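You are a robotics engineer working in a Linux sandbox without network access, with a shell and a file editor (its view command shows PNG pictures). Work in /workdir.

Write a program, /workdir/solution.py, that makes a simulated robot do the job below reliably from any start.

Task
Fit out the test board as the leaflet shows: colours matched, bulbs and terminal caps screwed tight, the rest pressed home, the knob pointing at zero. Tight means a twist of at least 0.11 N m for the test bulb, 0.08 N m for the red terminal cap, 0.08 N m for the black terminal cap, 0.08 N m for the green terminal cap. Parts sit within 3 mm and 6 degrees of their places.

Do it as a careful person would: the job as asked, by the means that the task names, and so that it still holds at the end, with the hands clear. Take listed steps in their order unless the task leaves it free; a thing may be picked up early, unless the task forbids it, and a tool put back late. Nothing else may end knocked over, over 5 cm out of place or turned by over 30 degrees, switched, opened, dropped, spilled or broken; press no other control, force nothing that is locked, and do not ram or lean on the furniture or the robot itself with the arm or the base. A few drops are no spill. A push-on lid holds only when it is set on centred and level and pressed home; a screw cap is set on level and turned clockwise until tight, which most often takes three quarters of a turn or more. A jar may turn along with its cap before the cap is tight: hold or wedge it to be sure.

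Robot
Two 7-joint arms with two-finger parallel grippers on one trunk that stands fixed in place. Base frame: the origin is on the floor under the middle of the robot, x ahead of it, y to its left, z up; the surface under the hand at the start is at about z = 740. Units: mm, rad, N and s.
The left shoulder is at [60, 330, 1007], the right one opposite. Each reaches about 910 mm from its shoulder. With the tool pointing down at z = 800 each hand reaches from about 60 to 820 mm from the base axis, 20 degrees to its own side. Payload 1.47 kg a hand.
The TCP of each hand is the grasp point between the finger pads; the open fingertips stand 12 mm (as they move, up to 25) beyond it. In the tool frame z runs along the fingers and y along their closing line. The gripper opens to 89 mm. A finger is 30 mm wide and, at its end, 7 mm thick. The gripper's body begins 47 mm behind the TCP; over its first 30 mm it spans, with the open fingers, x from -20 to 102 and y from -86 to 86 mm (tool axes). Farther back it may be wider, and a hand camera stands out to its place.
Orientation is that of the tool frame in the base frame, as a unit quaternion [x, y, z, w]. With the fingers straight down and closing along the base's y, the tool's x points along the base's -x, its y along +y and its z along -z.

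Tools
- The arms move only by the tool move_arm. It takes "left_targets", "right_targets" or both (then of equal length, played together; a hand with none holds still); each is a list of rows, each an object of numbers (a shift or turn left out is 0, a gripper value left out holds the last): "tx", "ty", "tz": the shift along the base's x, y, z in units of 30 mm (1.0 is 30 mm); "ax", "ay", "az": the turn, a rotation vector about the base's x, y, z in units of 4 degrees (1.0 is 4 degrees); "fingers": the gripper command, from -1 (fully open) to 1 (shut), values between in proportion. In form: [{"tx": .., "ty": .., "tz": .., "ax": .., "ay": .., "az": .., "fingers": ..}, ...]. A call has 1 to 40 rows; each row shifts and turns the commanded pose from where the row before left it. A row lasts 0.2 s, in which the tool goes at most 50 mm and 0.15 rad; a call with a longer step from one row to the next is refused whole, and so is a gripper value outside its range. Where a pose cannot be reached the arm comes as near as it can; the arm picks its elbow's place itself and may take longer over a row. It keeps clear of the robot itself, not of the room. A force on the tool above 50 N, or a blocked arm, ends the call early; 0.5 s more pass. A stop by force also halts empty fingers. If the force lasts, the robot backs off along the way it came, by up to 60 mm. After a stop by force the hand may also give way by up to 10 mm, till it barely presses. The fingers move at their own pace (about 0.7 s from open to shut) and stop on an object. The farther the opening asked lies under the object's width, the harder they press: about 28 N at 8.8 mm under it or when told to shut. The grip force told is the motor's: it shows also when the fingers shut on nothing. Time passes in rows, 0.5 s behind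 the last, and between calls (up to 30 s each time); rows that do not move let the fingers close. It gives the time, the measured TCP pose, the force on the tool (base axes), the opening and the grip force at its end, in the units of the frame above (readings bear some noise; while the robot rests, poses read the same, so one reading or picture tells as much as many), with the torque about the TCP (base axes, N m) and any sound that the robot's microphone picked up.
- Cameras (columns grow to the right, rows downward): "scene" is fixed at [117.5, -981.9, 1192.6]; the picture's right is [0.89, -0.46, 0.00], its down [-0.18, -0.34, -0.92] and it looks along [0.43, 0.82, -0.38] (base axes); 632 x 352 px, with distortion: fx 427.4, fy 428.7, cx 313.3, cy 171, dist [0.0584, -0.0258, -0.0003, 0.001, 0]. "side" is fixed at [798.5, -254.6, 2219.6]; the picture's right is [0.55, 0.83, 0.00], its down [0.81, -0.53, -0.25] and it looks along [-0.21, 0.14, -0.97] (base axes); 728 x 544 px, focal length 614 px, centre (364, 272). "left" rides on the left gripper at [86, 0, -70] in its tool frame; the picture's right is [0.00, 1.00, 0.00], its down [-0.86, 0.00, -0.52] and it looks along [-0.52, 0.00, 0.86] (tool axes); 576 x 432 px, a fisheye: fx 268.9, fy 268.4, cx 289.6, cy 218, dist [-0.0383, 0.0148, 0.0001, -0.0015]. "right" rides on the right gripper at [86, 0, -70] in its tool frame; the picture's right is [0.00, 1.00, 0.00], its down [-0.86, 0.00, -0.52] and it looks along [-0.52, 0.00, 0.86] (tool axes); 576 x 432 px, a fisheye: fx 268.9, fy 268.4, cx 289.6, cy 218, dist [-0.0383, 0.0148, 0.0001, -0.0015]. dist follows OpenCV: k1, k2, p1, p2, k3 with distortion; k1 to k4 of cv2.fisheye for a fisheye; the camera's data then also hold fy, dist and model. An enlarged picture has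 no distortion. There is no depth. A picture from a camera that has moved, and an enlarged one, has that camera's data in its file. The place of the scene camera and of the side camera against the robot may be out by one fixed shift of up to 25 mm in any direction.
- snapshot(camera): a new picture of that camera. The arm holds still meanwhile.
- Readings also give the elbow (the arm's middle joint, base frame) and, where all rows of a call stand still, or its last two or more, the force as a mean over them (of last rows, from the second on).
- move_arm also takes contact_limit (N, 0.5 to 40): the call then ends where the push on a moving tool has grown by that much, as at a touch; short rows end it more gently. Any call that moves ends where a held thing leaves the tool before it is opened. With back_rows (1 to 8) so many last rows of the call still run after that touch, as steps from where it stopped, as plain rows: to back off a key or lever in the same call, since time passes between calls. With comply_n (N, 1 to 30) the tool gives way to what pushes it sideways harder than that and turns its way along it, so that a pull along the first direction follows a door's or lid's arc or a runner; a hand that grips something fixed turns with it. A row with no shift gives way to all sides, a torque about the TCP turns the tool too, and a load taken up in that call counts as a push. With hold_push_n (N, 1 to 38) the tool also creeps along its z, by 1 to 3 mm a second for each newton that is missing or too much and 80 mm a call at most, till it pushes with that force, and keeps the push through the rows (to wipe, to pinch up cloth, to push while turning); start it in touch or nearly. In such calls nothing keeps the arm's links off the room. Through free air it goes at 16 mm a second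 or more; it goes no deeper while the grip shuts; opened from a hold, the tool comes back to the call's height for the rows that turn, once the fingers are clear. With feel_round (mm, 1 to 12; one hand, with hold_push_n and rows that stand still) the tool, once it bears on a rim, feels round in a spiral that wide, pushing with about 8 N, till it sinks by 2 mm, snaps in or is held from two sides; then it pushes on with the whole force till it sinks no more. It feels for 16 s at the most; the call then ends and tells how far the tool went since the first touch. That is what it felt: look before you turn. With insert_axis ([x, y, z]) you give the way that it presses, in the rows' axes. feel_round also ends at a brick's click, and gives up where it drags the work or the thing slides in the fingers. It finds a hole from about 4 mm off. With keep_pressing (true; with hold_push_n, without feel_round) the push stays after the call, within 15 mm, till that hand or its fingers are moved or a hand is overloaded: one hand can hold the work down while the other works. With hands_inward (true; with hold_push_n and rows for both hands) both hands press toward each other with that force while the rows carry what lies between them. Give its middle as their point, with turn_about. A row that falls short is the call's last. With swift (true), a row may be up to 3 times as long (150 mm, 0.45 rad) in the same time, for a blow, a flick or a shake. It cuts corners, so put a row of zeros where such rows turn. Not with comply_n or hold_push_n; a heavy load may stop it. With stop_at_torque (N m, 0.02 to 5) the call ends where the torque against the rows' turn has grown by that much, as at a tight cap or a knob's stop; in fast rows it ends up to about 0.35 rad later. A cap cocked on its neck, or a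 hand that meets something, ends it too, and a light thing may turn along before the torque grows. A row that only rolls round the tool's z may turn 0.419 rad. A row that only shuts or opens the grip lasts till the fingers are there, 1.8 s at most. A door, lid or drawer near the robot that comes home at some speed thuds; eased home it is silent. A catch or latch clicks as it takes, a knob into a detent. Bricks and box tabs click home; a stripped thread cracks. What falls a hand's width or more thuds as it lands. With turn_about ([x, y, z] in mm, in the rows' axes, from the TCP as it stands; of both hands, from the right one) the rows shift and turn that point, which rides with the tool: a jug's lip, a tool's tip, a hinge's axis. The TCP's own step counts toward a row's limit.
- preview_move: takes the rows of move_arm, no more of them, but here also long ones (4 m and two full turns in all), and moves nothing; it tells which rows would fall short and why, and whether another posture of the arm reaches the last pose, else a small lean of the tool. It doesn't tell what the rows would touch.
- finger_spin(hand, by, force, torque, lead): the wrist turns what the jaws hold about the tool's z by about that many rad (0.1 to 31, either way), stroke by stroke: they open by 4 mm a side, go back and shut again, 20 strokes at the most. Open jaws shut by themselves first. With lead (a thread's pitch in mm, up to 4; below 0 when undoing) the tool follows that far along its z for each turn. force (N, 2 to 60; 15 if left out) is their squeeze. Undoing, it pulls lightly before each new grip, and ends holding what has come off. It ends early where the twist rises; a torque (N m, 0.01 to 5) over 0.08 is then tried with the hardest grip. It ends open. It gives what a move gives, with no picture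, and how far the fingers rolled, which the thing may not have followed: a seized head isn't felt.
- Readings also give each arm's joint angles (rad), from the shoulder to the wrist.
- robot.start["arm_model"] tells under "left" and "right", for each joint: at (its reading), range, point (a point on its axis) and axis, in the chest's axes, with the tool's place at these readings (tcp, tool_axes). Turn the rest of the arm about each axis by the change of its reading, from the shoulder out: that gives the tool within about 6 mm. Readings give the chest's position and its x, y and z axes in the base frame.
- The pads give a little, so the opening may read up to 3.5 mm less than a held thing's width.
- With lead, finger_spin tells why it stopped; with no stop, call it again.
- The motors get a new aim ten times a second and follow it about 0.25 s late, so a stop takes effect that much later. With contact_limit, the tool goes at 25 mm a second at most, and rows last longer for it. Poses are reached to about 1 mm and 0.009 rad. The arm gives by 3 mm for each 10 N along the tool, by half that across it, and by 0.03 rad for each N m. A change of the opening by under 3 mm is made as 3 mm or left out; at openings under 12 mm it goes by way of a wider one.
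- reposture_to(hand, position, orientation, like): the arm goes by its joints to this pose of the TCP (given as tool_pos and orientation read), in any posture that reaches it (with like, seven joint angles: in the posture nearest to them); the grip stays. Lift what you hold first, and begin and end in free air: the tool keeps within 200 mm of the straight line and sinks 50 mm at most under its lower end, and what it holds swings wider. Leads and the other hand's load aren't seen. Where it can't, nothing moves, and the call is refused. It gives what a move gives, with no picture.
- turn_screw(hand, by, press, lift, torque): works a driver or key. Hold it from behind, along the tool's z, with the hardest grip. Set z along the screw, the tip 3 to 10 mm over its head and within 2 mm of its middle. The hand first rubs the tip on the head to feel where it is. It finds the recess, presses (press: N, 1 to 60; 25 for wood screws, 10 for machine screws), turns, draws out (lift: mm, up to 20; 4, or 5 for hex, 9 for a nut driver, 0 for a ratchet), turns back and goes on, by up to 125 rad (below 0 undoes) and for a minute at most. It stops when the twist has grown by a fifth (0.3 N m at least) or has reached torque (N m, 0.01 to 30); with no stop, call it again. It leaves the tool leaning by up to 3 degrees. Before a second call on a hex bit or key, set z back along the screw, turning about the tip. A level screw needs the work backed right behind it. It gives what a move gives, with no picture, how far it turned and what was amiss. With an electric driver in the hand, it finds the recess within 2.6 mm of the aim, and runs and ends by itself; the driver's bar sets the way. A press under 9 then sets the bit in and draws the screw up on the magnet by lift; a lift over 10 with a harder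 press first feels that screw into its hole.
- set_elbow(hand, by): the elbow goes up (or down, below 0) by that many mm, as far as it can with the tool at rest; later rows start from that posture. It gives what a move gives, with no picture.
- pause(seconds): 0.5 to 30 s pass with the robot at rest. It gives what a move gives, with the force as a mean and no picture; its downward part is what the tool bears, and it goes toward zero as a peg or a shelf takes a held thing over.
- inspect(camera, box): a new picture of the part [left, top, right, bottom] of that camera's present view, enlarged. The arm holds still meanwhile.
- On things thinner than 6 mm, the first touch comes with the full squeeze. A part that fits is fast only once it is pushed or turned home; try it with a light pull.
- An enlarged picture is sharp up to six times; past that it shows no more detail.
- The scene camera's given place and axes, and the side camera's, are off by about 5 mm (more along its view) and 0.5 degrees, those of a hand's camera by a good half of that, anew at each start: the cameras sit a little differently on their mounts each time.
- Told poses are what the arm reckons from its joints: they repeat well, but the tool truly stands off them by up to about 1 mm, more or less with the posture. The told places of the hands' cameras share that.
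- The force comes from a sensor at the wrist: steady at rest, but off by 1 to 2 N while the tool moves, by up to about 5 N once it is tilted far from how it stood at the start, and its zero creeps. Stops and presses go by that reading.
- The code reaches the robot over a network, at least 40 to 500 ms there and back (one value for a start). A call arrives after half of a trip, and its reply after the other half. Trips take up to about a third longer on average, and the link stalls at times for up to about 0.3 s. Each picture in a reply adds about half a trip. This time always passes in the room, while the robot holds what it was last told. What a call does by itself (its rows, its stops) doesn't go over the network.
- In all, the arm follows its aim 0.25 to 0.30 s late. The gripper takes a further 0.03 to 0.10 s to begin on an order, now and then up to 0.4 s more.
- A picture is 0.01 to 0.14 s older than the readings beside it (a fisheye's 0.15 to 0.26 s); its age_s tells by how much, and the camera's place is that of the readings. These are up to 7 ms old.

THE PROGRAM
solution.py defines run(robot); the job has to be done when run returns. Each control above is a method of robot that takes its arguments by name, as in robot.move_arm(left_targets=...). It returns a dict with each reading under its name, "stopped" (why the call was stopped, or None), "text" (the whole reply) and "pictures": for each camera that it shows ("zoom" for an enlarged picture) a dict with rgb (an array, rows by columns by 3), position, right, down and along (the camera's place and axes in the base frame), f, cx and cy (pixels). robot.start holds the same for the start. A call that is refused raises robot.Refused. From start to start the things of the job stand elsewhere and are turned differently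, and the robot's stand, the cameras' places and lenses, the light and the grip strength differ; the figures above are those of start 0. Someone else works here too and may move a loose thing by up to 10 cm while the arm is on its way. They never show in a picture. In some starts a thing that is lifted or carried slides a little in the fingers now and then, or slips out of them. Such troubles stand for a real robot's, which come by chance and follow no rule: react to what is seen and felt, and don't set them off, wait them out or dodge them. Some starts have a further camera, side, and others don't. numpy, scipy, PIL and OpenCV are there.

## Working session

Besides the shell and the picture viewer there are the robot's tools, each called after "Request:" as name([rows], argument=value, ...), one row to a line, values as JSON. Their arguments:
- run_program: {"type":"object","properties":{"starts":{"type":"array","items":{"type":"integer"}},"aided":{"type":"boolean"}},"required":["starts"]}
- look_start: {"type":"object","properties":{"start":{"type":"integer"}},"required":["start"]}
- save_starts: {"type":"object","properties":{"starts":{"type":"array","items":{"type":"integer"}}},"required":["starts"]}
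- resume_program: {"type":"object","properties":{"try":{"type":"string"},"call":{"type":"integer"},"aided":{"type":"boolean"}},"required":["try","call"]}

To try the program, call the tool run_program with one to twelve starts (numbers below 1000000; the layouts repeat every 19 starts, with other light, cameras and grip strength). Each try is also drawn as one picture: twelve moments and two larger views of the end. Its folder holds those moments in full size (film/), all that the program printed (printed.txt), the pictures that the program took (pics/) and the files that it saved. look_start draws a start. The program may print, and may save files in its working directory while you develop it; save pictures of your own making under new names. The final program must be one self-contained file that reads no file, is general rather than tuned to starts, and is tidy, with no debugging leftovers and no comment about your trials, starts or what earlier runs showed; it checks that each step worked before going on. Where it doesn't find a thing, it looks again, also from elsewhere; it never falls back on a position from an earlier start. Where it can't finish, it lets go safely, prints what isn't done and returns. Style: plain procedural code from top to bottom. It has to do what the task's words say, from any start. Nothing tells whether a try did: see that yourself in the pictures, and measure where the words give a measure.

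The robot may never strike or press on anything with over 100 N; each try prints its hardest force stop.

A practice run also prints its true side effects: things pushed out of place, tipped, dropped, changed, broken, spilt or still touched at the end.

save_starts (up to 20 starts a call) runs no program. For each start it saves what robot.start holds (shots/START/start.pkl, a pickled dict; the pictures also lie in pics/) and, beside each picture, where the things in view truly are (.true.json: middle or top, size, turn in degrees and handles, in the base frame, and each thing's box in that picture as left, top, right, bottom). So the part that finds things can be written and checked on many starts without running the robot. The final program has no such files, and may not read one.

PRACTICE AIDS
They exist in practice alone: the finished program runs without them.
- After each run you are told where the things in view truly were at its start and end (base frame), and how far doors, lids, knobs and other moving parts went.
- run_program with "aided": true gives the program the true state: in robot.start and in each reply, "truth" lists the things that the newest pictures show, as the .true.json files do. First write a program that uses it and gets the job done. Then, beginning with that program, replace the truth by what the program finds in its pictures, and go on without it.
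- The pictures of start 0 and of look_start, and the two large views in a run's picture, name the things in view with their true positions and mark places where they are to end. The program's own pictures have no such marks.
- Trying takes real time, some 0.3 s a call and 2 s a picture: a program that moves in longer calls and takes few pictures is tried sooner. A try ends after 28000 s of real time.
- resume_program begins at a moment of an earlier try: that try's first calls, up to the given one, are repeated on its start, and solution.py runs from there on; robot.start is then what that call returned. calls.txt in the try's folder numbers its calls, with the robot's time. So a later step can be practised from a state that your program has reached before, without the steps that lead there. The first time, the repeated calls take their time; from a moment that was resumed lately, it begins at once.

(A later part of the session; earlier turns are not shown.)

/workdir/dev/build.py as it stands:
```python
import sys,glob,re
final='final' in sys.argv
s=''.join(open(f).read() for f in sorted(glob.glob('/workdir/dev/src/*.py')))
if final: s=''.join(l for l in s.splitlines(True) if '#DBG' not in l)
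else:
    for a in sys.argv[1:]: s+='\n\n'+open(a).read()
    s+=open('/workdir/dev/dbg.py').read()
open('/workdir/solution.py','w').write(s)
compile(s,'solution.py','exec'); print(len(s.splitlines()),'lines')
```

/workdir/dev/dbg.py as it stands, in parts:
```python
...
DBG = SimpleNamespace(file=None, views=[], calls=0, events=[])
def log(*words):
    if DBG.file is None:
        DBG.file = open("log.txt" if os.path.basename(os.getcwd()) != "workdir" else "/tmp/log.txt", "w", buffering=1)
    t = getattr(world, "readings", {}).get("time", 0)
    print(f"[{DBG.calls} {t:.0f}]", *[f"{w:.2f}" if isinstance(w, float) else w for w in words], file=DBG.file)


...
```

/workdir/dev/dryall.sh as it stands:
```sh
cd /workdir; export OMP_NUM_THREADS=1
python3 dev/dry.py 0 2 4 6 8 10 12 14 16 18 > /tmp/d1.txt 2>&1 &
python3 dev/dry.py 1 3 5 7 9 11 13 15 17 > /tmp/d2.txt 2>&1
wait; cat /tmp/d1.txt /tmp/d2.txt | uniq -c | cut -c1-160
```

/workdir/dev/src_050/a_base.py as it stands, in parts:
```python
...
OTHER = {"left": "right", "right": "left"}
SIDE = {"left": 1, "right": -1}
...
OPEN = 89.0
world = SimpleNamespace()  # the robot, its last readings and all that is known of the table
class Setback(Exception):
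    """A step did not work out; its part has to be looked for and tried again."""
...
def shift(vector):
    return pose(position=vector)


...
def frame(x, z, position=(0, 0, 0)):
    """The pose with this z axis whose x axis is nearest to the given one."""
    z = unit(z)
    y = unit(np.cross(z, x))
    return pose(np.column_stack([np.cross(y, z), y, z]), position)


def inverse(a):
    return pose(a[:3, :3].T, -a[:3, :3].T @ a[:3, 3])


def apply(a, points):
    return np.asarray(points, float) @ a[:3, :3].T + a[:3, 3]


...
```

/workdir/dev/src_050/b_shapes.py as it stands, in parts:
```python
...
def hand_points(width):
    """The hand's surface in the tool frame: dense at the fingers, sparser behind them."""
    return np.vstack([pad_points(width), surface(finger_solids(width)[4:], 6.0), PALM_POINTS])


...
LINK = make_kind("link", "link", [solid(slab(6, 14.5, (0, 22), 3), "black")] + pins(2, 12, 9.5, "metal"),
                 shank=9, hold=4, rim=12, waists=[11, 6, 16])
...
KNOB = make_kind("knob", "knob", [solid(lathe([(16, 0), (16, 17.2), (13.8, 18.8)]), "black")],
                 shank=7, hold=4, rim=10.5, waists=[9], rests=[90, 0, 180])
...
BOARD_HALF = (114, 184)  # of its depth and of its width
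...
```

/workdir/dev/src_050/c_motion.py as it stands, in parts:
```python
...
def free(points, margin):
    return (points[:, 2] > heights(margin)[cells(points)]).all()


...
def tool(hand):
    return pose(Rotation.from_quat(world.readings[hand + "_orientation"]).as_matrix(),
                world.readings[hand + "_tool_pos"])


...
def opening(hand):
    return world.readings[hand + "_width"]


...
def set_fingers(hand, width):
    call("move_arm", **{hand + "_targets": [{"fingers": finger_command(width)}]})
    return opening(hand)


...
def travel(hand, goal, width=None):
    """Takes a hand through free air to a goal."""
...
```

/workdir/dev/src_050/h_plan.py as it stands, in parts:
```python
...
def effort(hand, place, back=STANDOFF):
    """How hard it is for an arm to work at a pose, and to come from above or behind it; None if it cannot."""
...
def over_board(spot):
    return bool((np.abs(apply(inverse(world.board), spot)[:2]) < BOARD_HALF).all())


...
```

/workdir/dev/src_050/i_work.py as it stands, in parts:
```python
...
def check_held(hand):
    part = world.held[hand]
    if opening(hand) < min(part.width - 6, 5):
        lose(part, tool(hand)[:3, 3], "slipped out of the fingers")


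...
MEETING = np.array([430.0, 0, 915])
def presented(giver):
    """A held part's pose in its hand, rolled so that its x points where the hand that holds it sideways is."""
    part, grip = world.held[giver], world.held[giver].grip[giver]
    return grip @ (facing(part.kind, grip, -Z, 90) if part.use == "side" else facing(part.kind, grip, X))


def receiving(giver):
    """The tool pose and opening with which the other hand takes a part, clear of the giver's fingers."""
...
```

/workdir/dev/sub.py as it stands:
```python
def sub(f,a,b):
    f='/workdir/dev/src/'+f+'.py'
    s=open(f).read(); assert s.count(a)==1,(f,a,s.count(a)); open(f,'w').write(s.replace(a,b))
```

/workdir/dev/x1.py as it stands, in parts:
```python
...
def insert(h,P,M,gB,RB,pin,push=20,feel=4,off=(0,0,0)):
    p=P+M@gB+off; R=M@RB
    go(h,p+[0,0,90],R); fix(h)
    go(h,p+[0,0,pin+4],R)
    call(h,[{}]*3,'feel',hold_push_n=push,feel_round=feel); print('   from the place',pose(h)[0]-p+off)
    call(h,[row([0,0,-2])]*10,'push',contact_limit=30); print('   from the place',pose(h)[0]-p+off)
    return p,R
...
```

```bash
cd /workdir/dev; cat > /tmp/ed.py <<'E'
import sys; sys.path.insert(0,'/workdir/dev')
from sub import sub
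sub('i_work','''MEETING = np.array([430.0, 0, 915])
''','''MEETING_HEIGHT = 175  # over the table
''')
sub('i_work','''def present(giver):
    """Brings both hands together, at right angles or face to face, and measures the grip with both cameras."""
    use = world.held[giver].use
    across = SIDE[OTHER[giver] if use == "axial" else giver] * Y
    own = frame(X + Z, -across, MEETING + 45 * Z) if use == "foot" else frame(Z + across, Z - across, MEETING)
    travel(giver, own @ inverse(presented(giver)))
''','''def hazard(spot):
    """How bad a spot is for a part to fall on: near the table's edge it may roll off, on the board get wedged."""
    beside_board = (np.abs(apply(inverse(world.board), spot)[:2]) - BOARD_HALF).max()
    return np.exp((world.table_top[:, 0].min() - spot[0]) / 80) + 0.3 * np.exp(-max(beside_board, 0) / 60)


def meeting(giver):
    """Where a hand can hold its part out to the other: the least hazardous place that both get to with ease."""
    use, here = world.held[giver].use, tool(giver)[:3, 3]
    across = SIDE[OTHER[giver] if use == "axial" else giver] * Y
    own = frame(X + Z, -across, 45 * Z) if use == "foot" else frame(Z + across, Z - across)
    giving = own @ inverse(presented(giver))
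    places = {giver: giving, OTHER[giver]: giving @ inverse(tool(giver)) @ receiving(giver)[0]}

    def cost(spot):
        return hazard(spot) + np.linalg.norm(spot - here) / 400 * (0.05 + hazard((spot + here) / 2))

    def easy(hand, place):
        work = effort(hand, place, 80)
        return work is not None and work < 7 and free(apply(place, hand_points(round(OPEN))), 40)

    spots = np.array(list(product(range(350, 640, 40), range(-400, 401, 50), [world.table + MEETING_HEIGHT])))
    for spot in sorted(spots, key=cost):
        if all(easy(hand, shift(spot) @ place) for hand, place in places.items()):
            log("  meeting", spot, float(hazard(spot)), [round(effort(h, shift(spot) @ p, 80), 1) for h, p in places.items()])  #DBG
            return shift(spot) @ giving
    raise Setback("there is no place for the hands to meet")


def present(giver):
    """Brings both hands together, at right angles or face to face, and measures the grip with both cameras."""
    travel(giver, meeting(giver))
''')
E
python3 /tmp/ed.py; cd ..; python3 dev/build.py; bash dev/dryall.sh; grep -h meeting /tmp/dry*.txt | sed -E 's/.*meeting \[([^]]*)\] ([0-9.]*).*/\2/' | python3 -c "
import sys,numpy as np; a=np.array([float(x) for x in sys.stdin]); print(len(a),np.percentile(a,[10,50,75,90,100]),a.mean())"; grep -E "PICK|meeting" /tmp/dry1.txt | cut -c1-90 | head -40
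```

```text
2476 lines
      1 0 calls 331 time 838 cpu 24 []
      1 2 calls 364 time 924 cpu 58 []
      1 4 calls 350 time 896 cpu 30 []
      1 6 calls 325 time 827 cpu 42 []
      1 8 calls 344 time 893 cpu 31 []
      1 10 calls 353 time 898 cpu 78 []
      1 Setback: the link had to be dragged free
      1 12 calls 384 time 998 cpu 36 []
     30 Setback: the black capacitor did not come free
      1 14 calls 927 time 2058 cpu 47 ['black capacitor']
      1 16 calls 324 time 825 cpu 24 []
      1 Setback: the link had to be dragged free
      1 18 calls 378 time 973 cpu 61 []
      1 1 calls 356 time 902 cpu 32 []
      1 3 calls 324 time 828 cpu 26 []
      1 5 calls 345 time 888 cpu 32 []
      1 7 calls 345 time 890 cpu 31 []
      1 Setback: the link had to be dragged free
      1 9 calls 361 time 914 cpu 32 []
      1 11 calls 371 time 966 cpu 85 []
      1 13 calls 319 time 806 cpu 25 []
      1 15 calls 350 time 893 cpu 79 []
      2 Setback: the link had to be dragged free
      1 17 calls 364 time 938 cpu 39 []
219 [0.03 0.07 0.09 0.17 0.25] 0.07917808219178084
[0 0] PICK fuse right carry [ 553.79 -389.64  752.06] cost 21.06 z [ 0.04 -0.09 -0.99] w 5
[12 24] PICK fuse left side [ 462.   -130.    751.89] cost 11.99 z [ 0.27 -0.15 -0.95] w 5
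[18 39]   meeting [630.   150.   915.05] 0.15 [np.float64(1.1), np.float64(1.1)]
[37 71] PICK fuse right carry [ 467.17 -290.43  752.15] cost 24.03 z [-0.06  0.08 -0.99] w
[48 94] PICK fuse left side [ 462.   -130.    751.89] cost 12.36 z [-0.27 -0.15 -0.95] w 5
[53 108]   meeting [630.   150.   915.05] 0.15 [np.float64(1.1), np.float64(1.1)]
[73 141] PICK bulb left carry [852.21 257.89 759.81] cost 33.97 z [ 0.39 -0.06 -0.92] w 45
[85 165] PICK bulb right side [448.   -18.   759.84] cost 10.21 z [-0.19  0.   -0.98] w 26
[91 180]   meeting [630.   250.   915.05] 0.07 [np.float64(1.8), np.float64(1.1)]
[111 215] PICK bulb left carry [778.97 151.75 759.97] cost 38.61 z [ 0.16 -0.12 -0.98] w 2
[125 243] PICK bulb left side [448.   -18.   759.93] cost 10.24 z [ 0.    0.19 -0.98] w 26
[130 255]   meeting [630.   250.   915.05] 0.07 [np.float64(1.0), np.float64(1.3)]
[151 289] PICK black capacitor left side [698.4  126.93 752.72] cost 25.15 z [ 0.01 -0.   
[157 304]   meeting [630.   250.   915.05] 0.07 [np.float64(1.0), np.float64(1.4)]
[176 336] PICK yellow capacitor left carry [601.09 134.92 755.92] cost 34.10 z [-0. -0. -1
[190 364] PICK yellow capacitor right side [448.   -18.   753.45] cost 7.36 z [-0.  0. -1.
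[196 379]   meeting [630.   250.   915.05] 0.07 [np.float64(1.9), np.float64(1.1)]
[217 416] PICK blue capacitor left carry [813.47  38.6  755.3 ] cost 26.79 z [ 0.35 -0.22 
[232 446] PICK blue capacitor left side [448.   -18.   755.02] cost 7.37 z [-0.  0. -1.] w
[237 456]   meeting [630.   250.   915.05] 0.07 [np.float64(1.0), np.float64(1.4)]
[256 488] PICK red capacitor left side [440.48 184.77 756.27] cost 11.27 z [ 0. -0. -1.] w
[261 500]   meeting [630.   250.   915.05] 0.07 [np.float64(1.0), np.float64(1.4)]
[281 533] PICK link left side [447.33  68.96 746.15] cost 8.91 z [ 0. -0. -1.] w 29.00 47.
[286 545]   meeting [630.   250.   915.05] 0.07 [np.float64(0.9), np.float64(1.5)]
[305 577] PICK link left side [563.5  401.89 746.15] cost 9.21 z [ 0. -0. -1.] w 29.00 47.
[309 587]   meeting [630.   250.   915.05] 0.07 [np.float64(0.9), np.float64(1.5)]
[328 619] PICK link right carry [543.32 107.46 746.13] cost 20.88 z [-0.  0. -1.] w 29.00 
[339 641] PICK link left side [462.    94.   746.05] cost 8.83 z [-0.  0. -1.] w 29.00 47.
[345 657]   meeting [630.   250.   915.05] 0.07 [np.float64(0.9), np.float64(1.5)]
[365 690] PICK link left carry [777.05 392.04 746.11] cost 22.11 z [ 0.  0. -1.] w 29.00 4
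[377 717] PICK link left side [462.    94.   746.05] cost 8.73 z [-0.  0. -1.] w 29.00 47.
[381 725]   meeting [630.   250.   915.05] 0.07 [np.float64(0.9), np.float64(1.5)]
[400 757] PICK knob right axial [ 512.55 -464.84  749.28] cost 0.30 z [-0.01 -0.01 -1.  ] 
[413 781] PICK orange lens right axial [ 597.04 -490.17  748.54] cost 0.08 z [-0. -0. -1.]
[426 804] PICK green lens right axial [ 623.12 -578.95  748.58] cost 0.18 z [-0. -0. -1.] 
[439 828] PICK red terminal cap right axial [ 586.36 -308.41  749.42] cost 3.36 z [-0. -0.
[453 852] PICK black terminal cap right axial [ 642.46 -348.62  749.25] cost 0.16 z [ 0.  
[467 875] PICK green terminal cap right axial [ 482.16 -398.33  749.51] cost 0.18 z [-0.  
```

```bash
cd /workdir; cat > dev/e20.py <<'E'
plain_present, plain_survey_again, DROPPED = present, survey_again, set()


def present(giver):
    step = len(world.steps)
    if step not in DROPPED:
        DROPPED.add(step)
        variant = (step + int(abs(world.robot.start["left_tool_pos"][0]) * 10)) % 3
        place = meeting(giver)
        own = place @ presented(giver)
        spot = [np.array([430.0, 0]), own[:2, 3], np.clip(world.board[:2, 3], -100, 600)][variant]
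        travel(giver, shift(np.r_[spot - own[:2, 3], 0]) @ place)
        log("DROP", variant, world.held[giver].kind.name, "|", int(spot[0] - world.table_top[:, 0].min()), int(over_board(np.r_[spot, 0])), spot)
        set_fingers(giver, opening(giver) + 22)
        set_fingers(giver, 0)
        check_held(giver)
    plain_present(giver)


def survey_again():
    plain_survey_again()
    world.surveys += 1


plain_persist = persist


def persist(step, *a):
    if a and a[0].small and a[0] is not LINK:
        return True
    if a and a[0] is KNOB:
        return True
    result = plain_persist(step, *a)
    log("RESULT", a and a[0].name, result)
    return result


import builtins


def print(*words):
    if words[0] != "Setback:":
        builtins.print(*words)
E
python3 dev/build.py dev/e20.py
```

```text
2521 lines
```

Request:
run_program(starts=[0,1,3,4,5,7,8,9,11,12,13,18])

```text
start 0: the program crashed; ended at 0 s after 0 calls; force stops 0; side effects: none; picture: runs/054_start0/film.png
truly, at the start (base frame, mm): test bulb middle [682.0, 314.0, 759.0], turned 134.0 degrees; test bulb middle [727.0, 92.0, 759.0], turned 22.0 degrees; fuse carrier middle [353.0, -230.0, 752.0], turned 28.0 degrees; fuse carrier middle [809.0, -402.0, 752.0], turned -63.0 degrees; black capacitor middle [352.0, 219.0, 752.0], turned 66.0 degrees; shorting link middle [377.0, -90.0, 746.0], turned 131.0 degrees; yellow capacitor middle [750.0, 236.0, 753.0], turned -98.0 degrees; shorting link middle [383.0, 406.0, 746.0], turned 158.0 degrees; blue capacitor middle [312.0, 41.0, 755.0], turned 123.0 degrees; shorting link middle [584.0, 431.0, 746.0], turned 65.0 degrees; red capacitor middle [533.0, 172.0, 756.0], turned 55.0 degrees; shorting link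 middle [512.0, 399.0, 746.0], turned 169.0 degrees; regulator knob middle [403.0, -356.0, 749.0], turned -16.0 degrees; orange lens middle [678.0, -295.0, 748.0], turned -98.0 degrees; green lens middle [505.0, -600.0, 748.0], turned -159.0 degrees; red terminal cap middle [533.0, -312.0, 749.0], turned 167.0 degrees
truly, at the end (base frame, mm): test bulb middle [682.0, 314.0, 759.0], turned 134.0 degrees; test bulb middle [727.0, 92.0, 759.0], turned 22.0 degrees; fuse carrier middle [353.0, -230.0, 752.0], turned 28.0 degrees; fuse carrier middle [809.0, -402.0, 752.0], turned -63.0 degrees; black capacitor middle [352.0, 219.0, 752.0], turned 66.0 degrees; shorting link middle [377.0, -90.0, 746.0], turned 131.0 degrees; yellow capacitor middle [750.0, 236.0, 753.0], turned -98.0 degrees; shorting link middle [383.0, 406.0, 746.0], turned 158.0 degrees; blue capacitor middle [312.0, 41.0, 755.0], turned 123.0 degrees; shorting link middle [584.0, 431.0, 746.0], turned 65.0 degrees; red capacitor middle [533.0, 172.0, 756.0], turned 55.0 degrees; shorting link middle [512.0, 399.0, 746.0], turned 169.0 degrees; regulator knob middle [403.0, -356.0, 749.0], turned -16.0 degrees; orange lens middle [678.0, -295.0, 748.0], turned -98.0 degrees; green lens middle [505.0, -600.0, 748.0], turned -159.0 degrees; red terminal cap middle [533.0, -312.0, 749.0], turned 167.0 degrees
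Traceback (most recent call last):
  File "solution.py", line 2516, in run
    job(robot)
    ~~~^^^^^^^
  File "solution.py", line 2411, in run
    take_stock(get_bearings())
               ~~~~~~~~~~~~^^
  File "solution.py", line 941, in get_bearings
    views = survey()
  File "solution.py", line 703, in survey
    rest(OTHER[hand])
    ~~~~^^^^^^^^^^^^^
  File "solution.py", line 637, in rest
    travel(hand, REST[hand])
    ~~~~~~^^^^^^^^^^^^^^^^^^
  File "solution.py", line 612, in travel
    if straight(hand, leg[0]) if leg[1] is None else swing(hand, *leg):
                                                     ~~~~~^^^^^^^^^^^^
  File "solution.py", line 493, in swing
    log("swing", hand, goal[:3, 3], "dq", q - joints(hand))  #DBG
    ~~~^^^^^^^^^^^^^^^^^^^^^^^^^^^^^^^^^^^^^^^^^^^^^^^^^^^^
  File "solution.py", line 2479, in log
    print(f"[{DBG.calls} {t:.0f}]", *[f"{w:.2f}" if isinstance(w, float) else w for w in words], file=DBG.file)
    ~~~~~^^^^^^^^^^^^^^^^^^^^^^^^^^^^^^^^^^^^^^^^^^^^^^^^^^^^^^^^^^^^^^^^^^^^^^^^^^^^^^^^^^^^^^^^^^^^^^^^^^^^^^
TypeError: print() got an unexpected keyword argument 'file'

During handling of the above exception, another exception occurred:

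Traceback (most recent call last):
  File "solution.py", line 2518, in run
    log(traceback.format_exc())
    ~~~^^^^^^^^^^^^^^^^^^^^^^^^
  File "solution.py", line 2479, in log
    print(f"[{DBG.calls} {t:.0f}]", *[f"{w:.2f}" if isinstance(w, float) else w for w in words], file=DBG.file)
    ~~~~~^^^^^^^^^^^^^^^^^^^^^^^^^^^^^^^^^^^^^^^^^^^^^^^^^^^^^^^^^^^^^^^^^^^^^^^^^^^^^^^^^^^^^^^^^^^^^^^^^^^^^^
TypeError: print() got an unexpected keyword argument 'file'

start 1: the program crashed; ended at 0 s after 0 calls; force stops 0; side effects: none; picture: runs/054_start1/film.png
truly, at the start (base frame, mm): test bulb middle [853.0, 258.0, 759.0], turned 64.0 degrees; test bulb middle [779.0, 150.0, 759.0], turned -40.0 degrees; fuse carrier middle [553.0, -390.0, 752.0], turned 111.0 degrees; fuse carrier middle [467.0, -291.0, 752.0], turned -52.0 degrees; black capacitor middle [699.0, 126.0, 752.0], turned -105.0 degrees; shorting link middle [447.0, 69.0, 746.0], turned -75.0 degrees; yellow capacitor middle [601.0, 135.0, 753.0], turned 96.0 degrees; shorting link middle [778.0, 391.0, 746.0], turned 28.0 degrees; blue capacitor middle [813.0, 38.0, 755.0], turned 149.0 degrees; shorting link middle [564.0, 402.0, 746.0], turned -123.0 degrees; red capacitor middle [441.0, 185.0, 756.0], turned -59.0 degrees; shorting link middle [543.0, 107.0, 746.0], turned -98.0 degrees; regulator knob middle [512.0, -465.0, 749.0], turned -40.0 degrees; orange lens middle [597.0, -490.0, 748.0], turned -23.0 degrees; green lens middle [622.0, -579.0, 748.0], turned 117.0 degrees; red terminal cap middle [586.0, -308.0, 749.0], turned -104.0 degrees
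truly, at the end (base frame, mm): test bulb middle [853.0, 258.0, 759.0], turned 64.0 degrees; test bulb middle [779.0, 150.0, 759.0], turned -40.0 degrees; fuse carrier middle [553.0, -390.0, 752.0], turned 111.0 degrees; fuse carrier middle [467.0, -291.0, 752.0], turned -52.0 degrees; black capacitor middle [699.0, 126.0, 752.0], turned -105.0 degrees; shorting link middle [447.0, 69.0, 746.0], turned -75.0 degrees; yellow capacitor middle [601.0, 135.0, 753.0], turned 96.0 degrees; shorting link middle [778.0, 391.0, 746.0], turned 28.0 degrees; blue capacitor middle [813.0, 38.0, 755.0], turned 149.0 degrees; shorting link middle [564.0, 402.0, 746.0], turned -123.0 degrees; red capacitor middle [441.0, 185.0, 756.0], turned -59.0 degrees; shorting link middle [543.0, 107.0, 746.0], turned -98.0 degrees; regulator knob middle [512.0, -465.0, 749.0], turned -40.0 degrees; orange lens middle [597.0, -490.0, 748.0], turned -23.0 degrees; green lens middle [622.0, -579.0, 748.0], turned 117.0 degrees; red terminal cap middle [586.0, -308.0, 749.0], turned -104.0 degrees
Traceback (most recent call last):
  File "solution.py", line 2516, in run
    job(robot)
    ~~~^^^^^^^
  File "solution.py", line 2411, in run
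    take_stock(get_bearings())
               ~~~~~~~~~~~~^^
  File "solution.py", line 941, in get_bearings
    views = survey()
  File "solution.py", line 703, in survey
    rest(OTHER[hand])
    ~~~~^^^^^^^^^^^^^
  File "solution.py", line 637, in rest
    travel(hand, REST[hand])
    ~~~~~~^^^^^^^^^^^^^^^^^^
  File "solution.py", line 612, in travel
    if straight(hand, leg[0]) if leg[1] is None else swing(hand, *leg):
                                                     ~~~~~^^^^^^^^^^^^
  File "solution.py", line 493, in swing
    log("swing", hand, goal[:3, 3], "dq", q - joints(hand))  #DBG
    ~~~^^^^^^^^^^^^^^^^^^^^^^^^^^^^^^^^^^^^^^^^^^^^^^^^^^^^
  File "solution.py", line 2479, in log
    print(f"[{DBG.calls} {t:.0f}]", *[f"{w:.2f}" if isinstance(w, float) else w for w in words], file=DBG.file)
    ~~~~~^^^^^^^^^^^^^^^^^^^^^^^^^^^^^^^^^^^^^^^^^^^^^^^^^^^^^^^^^^^^^^^^^^^^^^^^^^^^^^^^^^^^^^^^^^^^^^^^^^^^^^
TypeError: print() got an unexpected keyword argument 'file'

During handling of the above exception, another exception occurred:

Traceback (most recent call last):
  File "solution.py", line 2518, in run
    log(traceback.format_exc())
    ~~~^^^^^^^^^^^^^^^^^^^^^^^^
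  File "solution.py", line 2479, in log
    print(f"[{DBG.calls} {t:.0f}]", *[f"{w:.2f}" if isinstance(w, float) else w for w in words], file=DBG.file)
    ~~~~~^^^^^^^^^^^^^^^^^^^^^^^^^^^^^^^^^^^^^^^^^^^^^^^^^^^^^^^^^^^^^^^^^^^^^^^^^^^^^^^^^^^^^^^^^^^^^^^^^^^^^^
TypeError: print() got an unexpected keyword argument 'file'

start 3: the program crashed; ended at 0 s after 0 calls; force stops 0; side effects: none; picture: runs/054_start3/film.png
truly, at the start (base frame, mm): test bulb middle [729.0, 316.0, 759.0], turned -168.0 degrees; test bulb middle [610.0, 185.0, 782.0], turned -90.0 degrees; fuse carrier middle [427.0, -464.0, 752.0], turned 122.0 degrees; fuse carrier middle [593.0, -575.0, 752.0], turned -87.0 degrees; black capacitor middle [461.0, 410.0, 752.0], turned 97.0 degrees; shorting link middle [746.0, 179.0, 746.0], turned 119.0 degrees; yellow capacitor middle [327.0, 50.0, 753.0], turned 143.0 degrees; shorting link middle [579.0, 339.0, 746.0], turned 112.0 degrees; blue capacitor middle [463.0, 107.0, 755.0], turned -89.0 degrees; shorting link middle [371.0, 385.0, 746.0], turned -159.0 degrees; red capacitor middle [321.0, 257.0, 756.0], turned 27.0 degrees; shorting link middle [334.0, 146.0, 746.0], turned -152.0 degrees; regulator knob middle [504.0, -447.0, 749.0], turned -100.0 degrees; orange lens middle [380.0, -372.0, 748.0], turned -155.0 degrees; green lens middle [376.0, -334.0, 748.0], turned 146.0 degrees; red terminal cap middle [347.0, -285.0, 749.0], turned 33.0 degrees
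truly, at the end (base frame, mm): test bulb middle [729.0, 316.0, 759.0], turned -168.0 degrees; test bulb middle [610.0, 185.0, 782.0], turned -90.0 degrees; fuse carrier middle [427.0, -464.0, 752.0], turned 122.0 degrees; fuse carrier middle [593.0, -575.0, 752.0], turned -87.0 degrees; black capacitor middle [461.0, 410.0, 752.0], turned 97.0 degrees; shorting link middle [746.0, 179.0, 746.0], turned 119.0 degrees; yellow capacitor middle [327.0, 50.0, 753.0], turned 143.0 degrees; shorting link middle [579.0, 339.0, 746.0], turned 112.0 degrees; blue capacitor middle [463.0, 107.0, 755.0], turned -89.0 degrees; shorting link middle [371.0, 385.0, 746.0], turned -159.0 degrees; red capacitor middle [321.0, 257.0, 756.0], turned 27.0 degrees; shorting link middle [334.0, 146.0, 746.0], turned -152.0 degrees; regulator knob middle [504.0, -447.0, 749.0], turned -100.0 degrees; orange lens middle [380.0, -372.0, 748.0], turned -155.0 degrees; green lens middle [376.0, -334.0, 748.0], turned 146.0 degrees; red terminal cap middle [347.0, -285.0, 749.0], turned 33.0 degrees
Traceback (most recent call last):
  File "solution.py", line 2516, in run
    job(robot)
    ~~~^^^^^^^
  File "solution.py", line 2411, in run
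    take_stock(get_bearings())
               ~~~~~~~~~~~~^^
  File "solution.py", line 941, in get_bearings
    views = survey()
  File "solution.py", line 703, in survey
    rest(OTHER[hand])
    ~~~~^^^^^^^^^^^^^
  File "solution.py", line 637, in rest
    travel(hand, REST[hand])
    ~~~~~~^^^^^^^^^^^^^^^^^^
  File "solution.py", line 612, in travel
    if straight(hand, leg[0]) if leg[1] is None else swing(hand, *leg):
                                                     ~~~~~^^^^^^^^^^^^
  File "solution.py", line 493, in swing
    log("swing", hand, goal[:3, 3], "dq", q - joints(hand))  #DBG
    ~~~^^^^^^^^^^^^^^^^^^^^^^^^^^^^^^^^^^^^^^^^^^^^^^^^^^^^
  File "solution.py", line 2479, in log
    print(f"[{DBG.calls} {t:.0f}]", *[f"{w:.2f}" if isinstance(w, float) else w for w in words], file=DBG.file)
    ~~~~~^^^^^^^^^^^^^^^^^^^^^^^^^^^^^^^^^^^^^^^^^^^^^^^^^^^^^^^^^^^^^^^^^^^^^^^^^^^^^^^^^^^^^^^^^^^^^^^^^^^^^^
TypeError: print() got an unexpected keyword argument 'file'

During handling of the above exception, another exception occurred:

Traceback (most recent call last):
  File "solution.py", line 2518, in run
    log(traceback.format_exc())
    ~~~^^^^^^^^^^^^^^^^^^^^^^^^
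  File "solution.py", line 2479, in log
    print(f"[{DBG.calls} {t:.0f}]", *[f"{w:.2f}" if isinstance(w, float) else w for w in words], file=DBG.file)
    ~~~~~^^^^^^^^^^^^^^^^^^^^^^^^^^^^^^^^^^^^^^^^^^^^^^^^^^^^^^^^^^^^^^^^^^^^^^^^^^^^^^^^^^^^^^^^^^^^^^^^^^^^^^
TypeError: print() got an unexpected keyword argument 'file'

start 4: the program crashed; ended at 0 s after 0 calls; force stops 0; side effects: none; picture: runs/054_start4/film.png
truly, at the start (base frame, mm): test bulb middle [739.0, 418.0, 764.0], turned -38.0 degrees; test bulb middle [852.0, 343.0, 759.0], turned -13.0 degrees; fuse carrier middle [683.0, -298.0, 754.0], turned -8.0 degrees; fuse carrier middle [404.0, -207.0, 752.0], turned -79.0 degrees; black capacitor middle [527.0, 312.0, 752.0], turned -75.0 degrees; shorting link middle [431.0, 601.0, 746.0], turned -40.0 degrees; yellow capacitor middle [667.0, 313.0, 753.0], turned 68.0 degrees; shorting link middle [513.0, 562.0, 746.0], turned -14.0 degrees; blue capacitor middle [715.0, 289.0, 755.0], turned 84.0 degrees; shorting link middle [652.0, 588.0, 746.0], turned 155.0 degrees; red capacitor middle [755.0, 544.0, 756.0], turned -58.0 degrees; shorting link middle [404.0, 267.0, 746.0], turned -24.0 degrees; regulator knob middle [476.0, -164.0, 749.0], turned -113.0 degrees; orange lens middle [394.0, -23.0, 748.0], turned -81.0 degrees; green lens middle [664.0, -378.0, 748.0], turned 96.0 degrees; red terminal cap middle [411.0, -102.0, 749.0], turned 99.0 degrees
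truly, at the end (base frame, mm): test bulb middle [739.0, 418.0, 764.0], turned -38.0 degrees; test bulb middle [852.0, 343.0, 759.0], turned -13.0 degrees; fuse carrier middle [683.0, -298.0, 754.0], turned -8.0 degrees; fuse carrier middle [404.0, -207.0, 752.0], turned -79.0 degrees; black capacitor middle [527.0, 312.0, 752.0], turned -75.0 degrees; shorting link middle [431.0, 601.0, 746.0], turned -40.0 degrees; yellow capacitor middle [667.0, 313.0, 753.0], turned 68.0 degrees; shorting link middle [513.0, 562.0, 746.0], turned -14.0 degrees; blue capacitor middle [715.0, 289.0, 755.0], turned 84.0 degrees; shorting link middle [652.0, 588.0, 746.0], turned 155.0 degrees; red capacitor middle [755.0, 544.0, 756.0], turned -58.0 degrees; shorting link middle [404.0, 267.0, 746.0], turned -24.0 degrees; regulator knob middle [476.0, -164.0, 749.0], turned -113.0 degrees; orange lens middle [394.0, -23.0, 748.0], turned -81.0 degrees; green lens middle [664.0, -378.0, 748.0], turned 96.0 degrees; red terminal cap middle [411.0, -102.0, 749.0], turned 99.0 degrees
Traceback (most recent call last):
  File "solution.py", line 2516, in run
    job(robot)
    ~~~^^^^^^^
  File "solution.py", line 2411, in run
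    take_stock(get_bearings())
               ~~~~~~~~~~~~^^
  File "solution.py", line 941, in get_bearings
    views = survey()
  File "solution.py", line 703, in survey
    rest(OTHER[hand])
    ~~~~^^^^^^^^^^^^^
  File "solution.py", line 637, in rest
    travel(hand, REST[hand])
    ~~~~~~^^^^^^^^^^^^^^^^^^
  File "solution.py", line 612, in travel
    if straight(hand, leg[0]) if leg[1] is None else swing(hand, *leg):
                                                     ~~~~~^^^^^^^^^^^^
  File "solution.py", line 493, in swing
    log("swing", hand, goal[:3, 3], "dq", q - joints(hand))  #DBG
    ~~~^^^^^^^^^^^^^^^^^^^^^^^^^^^^^^^^^^^^^^^^^^^^^^^^^^^^
  File "solution.py", line 2479, in log
    print(f"[{DBG.calls} {t:.0f}]", *[f"{w:.2f}" if isinstance(w, float) else w for w in words], file=DBG.file)
    ~~~~~^^^^^^^^^^^^^^^^^^^^^^^^^^^^^^^^^^^^^^^^^^^^^^^^^^^^^^^^^^^^^^^^^^^^^^^^^^^^^^^^^^^^^^^^^^^^^^^^^^^^^^
TypeError: print() got an unexpected keyword argument 'file'

During handling of the above exception, another exception occurred:

Traceback (most recent call last):
  File "solution.py", line 2518, in run
    log(traceback.format_exc())
    ~~~^^^^^^^^^^^^^^^^^^^^^^^^
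  File "solution.py", line 2479, in log
    print(f"[{DBG.calls} {t:.0f}]", *[f"{w:.2f}" if isinstance(w, float) else w for w in words], file=DBG.file)
    ~~~~~^^^^^^^^^^^^^^^^^^^^^^^^^^^^^^^^^^^^^^^^^^^^^^^^^^^^^^^^^^^^^^^^^^^^^^^^^^^^^^^^^^^^^^^^^^^^^^^^^^^^^^
TypeError: print() got an unexpected keyword argument 'file'

start 5: the program crashed; ended at 0 s after 0 calls; force stops 0; side effects: none; picture: runs/054_start5/film.png
truly, at the start (base frame, mm): test bulb middle [701.0, 327.0, 759.0], turned 106.0 degrees; test bulb middle [612.0, 217.0, 759.0], turned 49.0 degrees; fuse carrier middle [585.0, -514.0, 752.0], turned 58.0 degrees; fuse carrier middle [344.0, -332.0, 752.0], turned 151.0 degrees; black capacitor middle [740.0, 197.0, 752.0], turned -163.0 degrees; shorting link middle [360.0, 101.0, 746.0], turned 61.0 degrees; yellow capacitor middle [683.0, 418.0, 753.0], turned -89.0 degrees; shorting link middle [416.0, 216.0, 746.0], turned -34.0 degrees; blue capacitor middle [363.0, 13.0, 755.0], turned 95.0 degrees; shorting link middle [392.0, 478.0, 746.0], turned -146.0 degrees; red capacitor middle [526.0, 497.0, 756.0], turned 111.0 degrees; shorting link middle [342.0, 388.0, 746.0], turned 121.0 degrees; regulator knob middle [484.0, -317.0, 749.0], turned 73.0 degrees; orange lens middle [360.0, -89.0, 748.0], turned -173.0 degrees; green lens middle [573.0, -239.0, 748.0], turned -157.0 degrees; red terminal cap middle [347.0, -252.0, 749.0], turned 175.0 degrees
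truly, at the end (base frame, mm): test bulb middle [701.0, 327.0, 759.0], turned 106.0 degrees; test bulb middle [612.0, 217.0, 759.0], turned 49.0 degrees; fuse carrier middle [585.0, -514.0, 752.0], turned 58.0 degrees; fuse carrier middle [344.0, -332.0, 752.0], turned 151.0 degrees; black capacitor middle [740.0, 197.0, 752.0], turned -163.0 degrees; shorting link middle [360.0, 101.0, 746.0], turned 61.0 degrees; yellow capacitor middle [683.0, 418.0, 753.0], turned -89.0 degrees; shorting link middle [416.0, 216.0, 746.0], turned -34.0 degrees; blue capacitor middle [363.0, 13.0, 755.0], turned 95.0 degrees; shorting link middle [392.0, 478.0, 746.0], turned -146.0 degrees; red capacitor middle [526.0, 497.0, 756.0], turned 111.0 degrees; shorting link middle [342.0, 388.0, 746.0], turned 121.0 degrees; regulator knob middle [484.0, -317.0, 749.0], turned 73.0 degrees; orange lens middle [360.0, -89.0, 748.0], turned -173.0 degrees; green lens middle [573.0, -239.0, 748.0], turned -157.0 degrees; red terminal cap middle [347.0, -252.0, 749.0], turned 175.0 degrees
Traceback (most recent call last):
  File "solution.py", line 2516, in run
    job(robot)
    ~~~^^^^^^^
  File "solution.py", line 2411, in run
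    take_stock(get_bearings())
               ~~~~~~~~~~~~^^
  File "solution.py", line 941, in get_bearings
    views = survey()
  File "solution.py", line 703, in survey
    rest(OTHER[hand])
    ~~~~^^^^^^^^^^^^^
  File "solution.py", line 637, in rest
    travel(hand, REST[hand])
    ~~~~~~^^^^^^^^^^^^^^^^^^
  File "solution.py", line 612, in travel
    if straight(hand, leg[0]) if leg[1] is None else swing(hand, *leg):
                                                     ~~~~~^^^^^^^^^^^^
  File "solution.py", line 493, in swing
    log("swing", hand, goal[:3, 3], "dq", q - joints(hand))  #DBG
    ~~~^^^^^^^^^^^^^^^^^^^^^^^^^^^^^^^^^^^^^^^^^^^^^^^^^^^^
  File "solution.py", line 2479, in log
    print(f"[{DBG.calls} {t:.0f}]", *[f"{w:.2f}" if isinstance(w, float) else w for w in words], file=DBG.file)
    ~~~~~^^^^^^^^^^^^^^^^^^^^^^^^^^^^^^^^^^^^^^^^^^^^^^^^^^^^^^^^^^^^^^^^^^^^^^^^^^^^^^^^^^^^^^^^^^^^^^^^^^^^^^
TypeError: print() got an unexpected keyword argument 'file'

During handling of the above exception, another exception occurred:

Traceback (most recent call last):
  File "solution.py", line 2518, in run
    log(traceback.format_exc())
    ~~~^^^^^^^^^^^^^^^^^^^^^^^^
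  File "solution.py", line 2479, in log
    print(f"[{DBG.calls} {t:.0f}]", *[f"{w:.2f}" if isinstance(w, float) else w for w in words], file=DBG.file)
    ~~~~~^^^^^^^^^^^^^^^^^^^^^^^^^^^^^^^^^^^^^^^^^^^^^^^^^^^^^^^^^^^^^^^^^^^^^^^^^^^^^^^^^^^^^^^^^^^^^^^^^^^^^^
TypeError: print() got an unexpected keyword argument 'file'

start 7: the program crashed; ended at 0 s after 0 calls; force stops 0; side effects: none; picture: runs/054_start7/film.png
truly, at the start (base frame, mm): test bulb middle [739.0, 583.0, 759.0], turned -154.0 degrees; test bulb middle [660.0, 385.0, 782.0], turned -90.0 degrees; fuse carrier middle [745.0, -139.0, 752.0], turned -22.0 degrees; fuse carrier middle [628.0, -386.0, 752.0], turned -176.0 degrees; black capacitor middle [396.0, 461.0, 752.0], turned -71.0 degrees; shorting link middle [414.0, 299.0, 746.0], turned -102.0 degrees; yellow capacitor middle [419.0, 52.0, 753.0], turned -97.0 degrees; shorting link middle [378.0, 384.0, 746.0], turned 44.0 degrees; blue capacitor middle [425.0, 225.0, 755.0], turned -111.0 degrees; shorting link middle [731.0, 328.0, 746.0], turned 74.0 degrees; red capacitor middle [468.0, 553.0, 756.0], turned 127.0 degrees; shorting link middle [727.0, 175.0, 746.0], turned 143.0 degrees; regulator knob middle [542.0, -297.0, 749.0], turned 94.0 degrees; orange lens middle [496.0, -252.0, 748.0], turned 27.0 degrees; green lens middle [447.0, -162.0, 748.0], turned 74.0 degrees; red terminal cap middle [415.0, -209.0, 749.0], turned -72.0 degrees
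truly, at the end (base frame, mm): test bulb middle [739.0, 583.0, 759.0], turned -154.0 degrees; test bulb middle [660.0, 385.0, 782.0], turned -90.0 degrees; fuse carrier middle [745.0, -139.0, 752.0], turned -22.0 degrees; fuse carrier middle [628.0, -386.0, 752.0], turned -176.0 degrees; black capacitor middle [396.0, 461.0, 752.0], turned -71.0 degrees; shorting link middle [414.0, 299.0, 746.0], turned -102.0 degrees; yellow capacitor middle [419.0, 52.0, 753.0], turned -97.0 degrees; shorting link middle [378.0, 384.0, 746.0], turned 44.0 degrees; blue capacitor middle [425.0, 225.0, 755.0], turned -111.0 degrees; shorting link middle [731.0, 328.0, 746.0], turned 74.0 degrees; red capacitor middle [468.0, 553.0, 756.0], turned 127.0 degrees; shorting link middle [727.0, 175.0, 746.0], turned 143.0 degrees; regulator knob middle [542.0, -297.0, 749.0], turned 94.0 degrees; orange lens middle [496.0, -252.0, 748.0], turned 27.0 degrees; green lens middle [447.0, -162.0, 748.0], turned 74.0 degrees; red terminal cap middle [415.0, -209.0, 749.0], turned -72.0 degrees
Traceback (most recent call last):
  File "solution.py", line 2516, in run
    job(robot)
    ~~~^^^^^^^
  File "solution.py", line 2411, in run
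    take_stock(get_bearings())
               ~~~~~~~~~~~~^^
  File "solution.py", line 941, in get_bearings
    views = survey()
  File "solution.py", line 703, in survey
    rest(OTHER[hand])
    ~~~~^^^^^^^^^^^^^
  File "solution.py", line 637, in rest
    travel(hand, REST[hand])
    ~~~~~~^^^^^^^^^^^^^^^^^^
  File "solution.py", line 612, in travel
    if straight(hand, leg[0]) if leg[1] is None else swing(hand, *leg):
                                                     ~~~~~^^^^^^^^^^^^
  File "solution.py", line 493, in swing
    log("swing", hand, goal[:3, 3], "dq", q - joints(hand))  #DBG
    ~~~^^^^^^^^^^^^^^^^^^^^^^^^^^^^^^^^^^^^^^^^^^^^^^^^^^^^
  File "solution.py", line 2479, in log
    print(f"[{DBG.calls} {t:.0f}]", *[f"{w:.2f}" if isinstance(w, float) else w for w in words], file=DBG.file)
    ~~~~~^^^^^^^^^^^^^^^^^^^^^^^^^^^^^^^^^^^^^^^^^^^^^^^^^^^^^^^^^^^^^^^^^^^^^^^^^^^^^^^^^^^^^^^^^^^^^^^^^^^^^^
TypeError: print() got an unexpected keyword argument 'file'

During handling of the above exception, another exception occurred:

Traceback (most recent call last):
  File "solution.py", line 2518, in run
    log(traceback.format_exc())
    ~~~^^^^^^^^^^^^^^^^^^^^^^^^
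  File "solution.py", line 2479, in log
    print(f"[{DBG.calls} {t:.0f}]", *[f"{w:.2f}" if isinstance(w, float) else w for w in words], file=DBG.file)
    ~~~~~^^^^^^^^^^^^^^^^^^^^^^^^^^^^^^^^^^^^^^^^^^^^^^^^^^^^^^^^^^^^^^^^^^^^^^^^^^^^^^^^^^^^^^^^^^^^^^^^^^^^^^
TypeError: print() got an unexpected keyword argument 'file'

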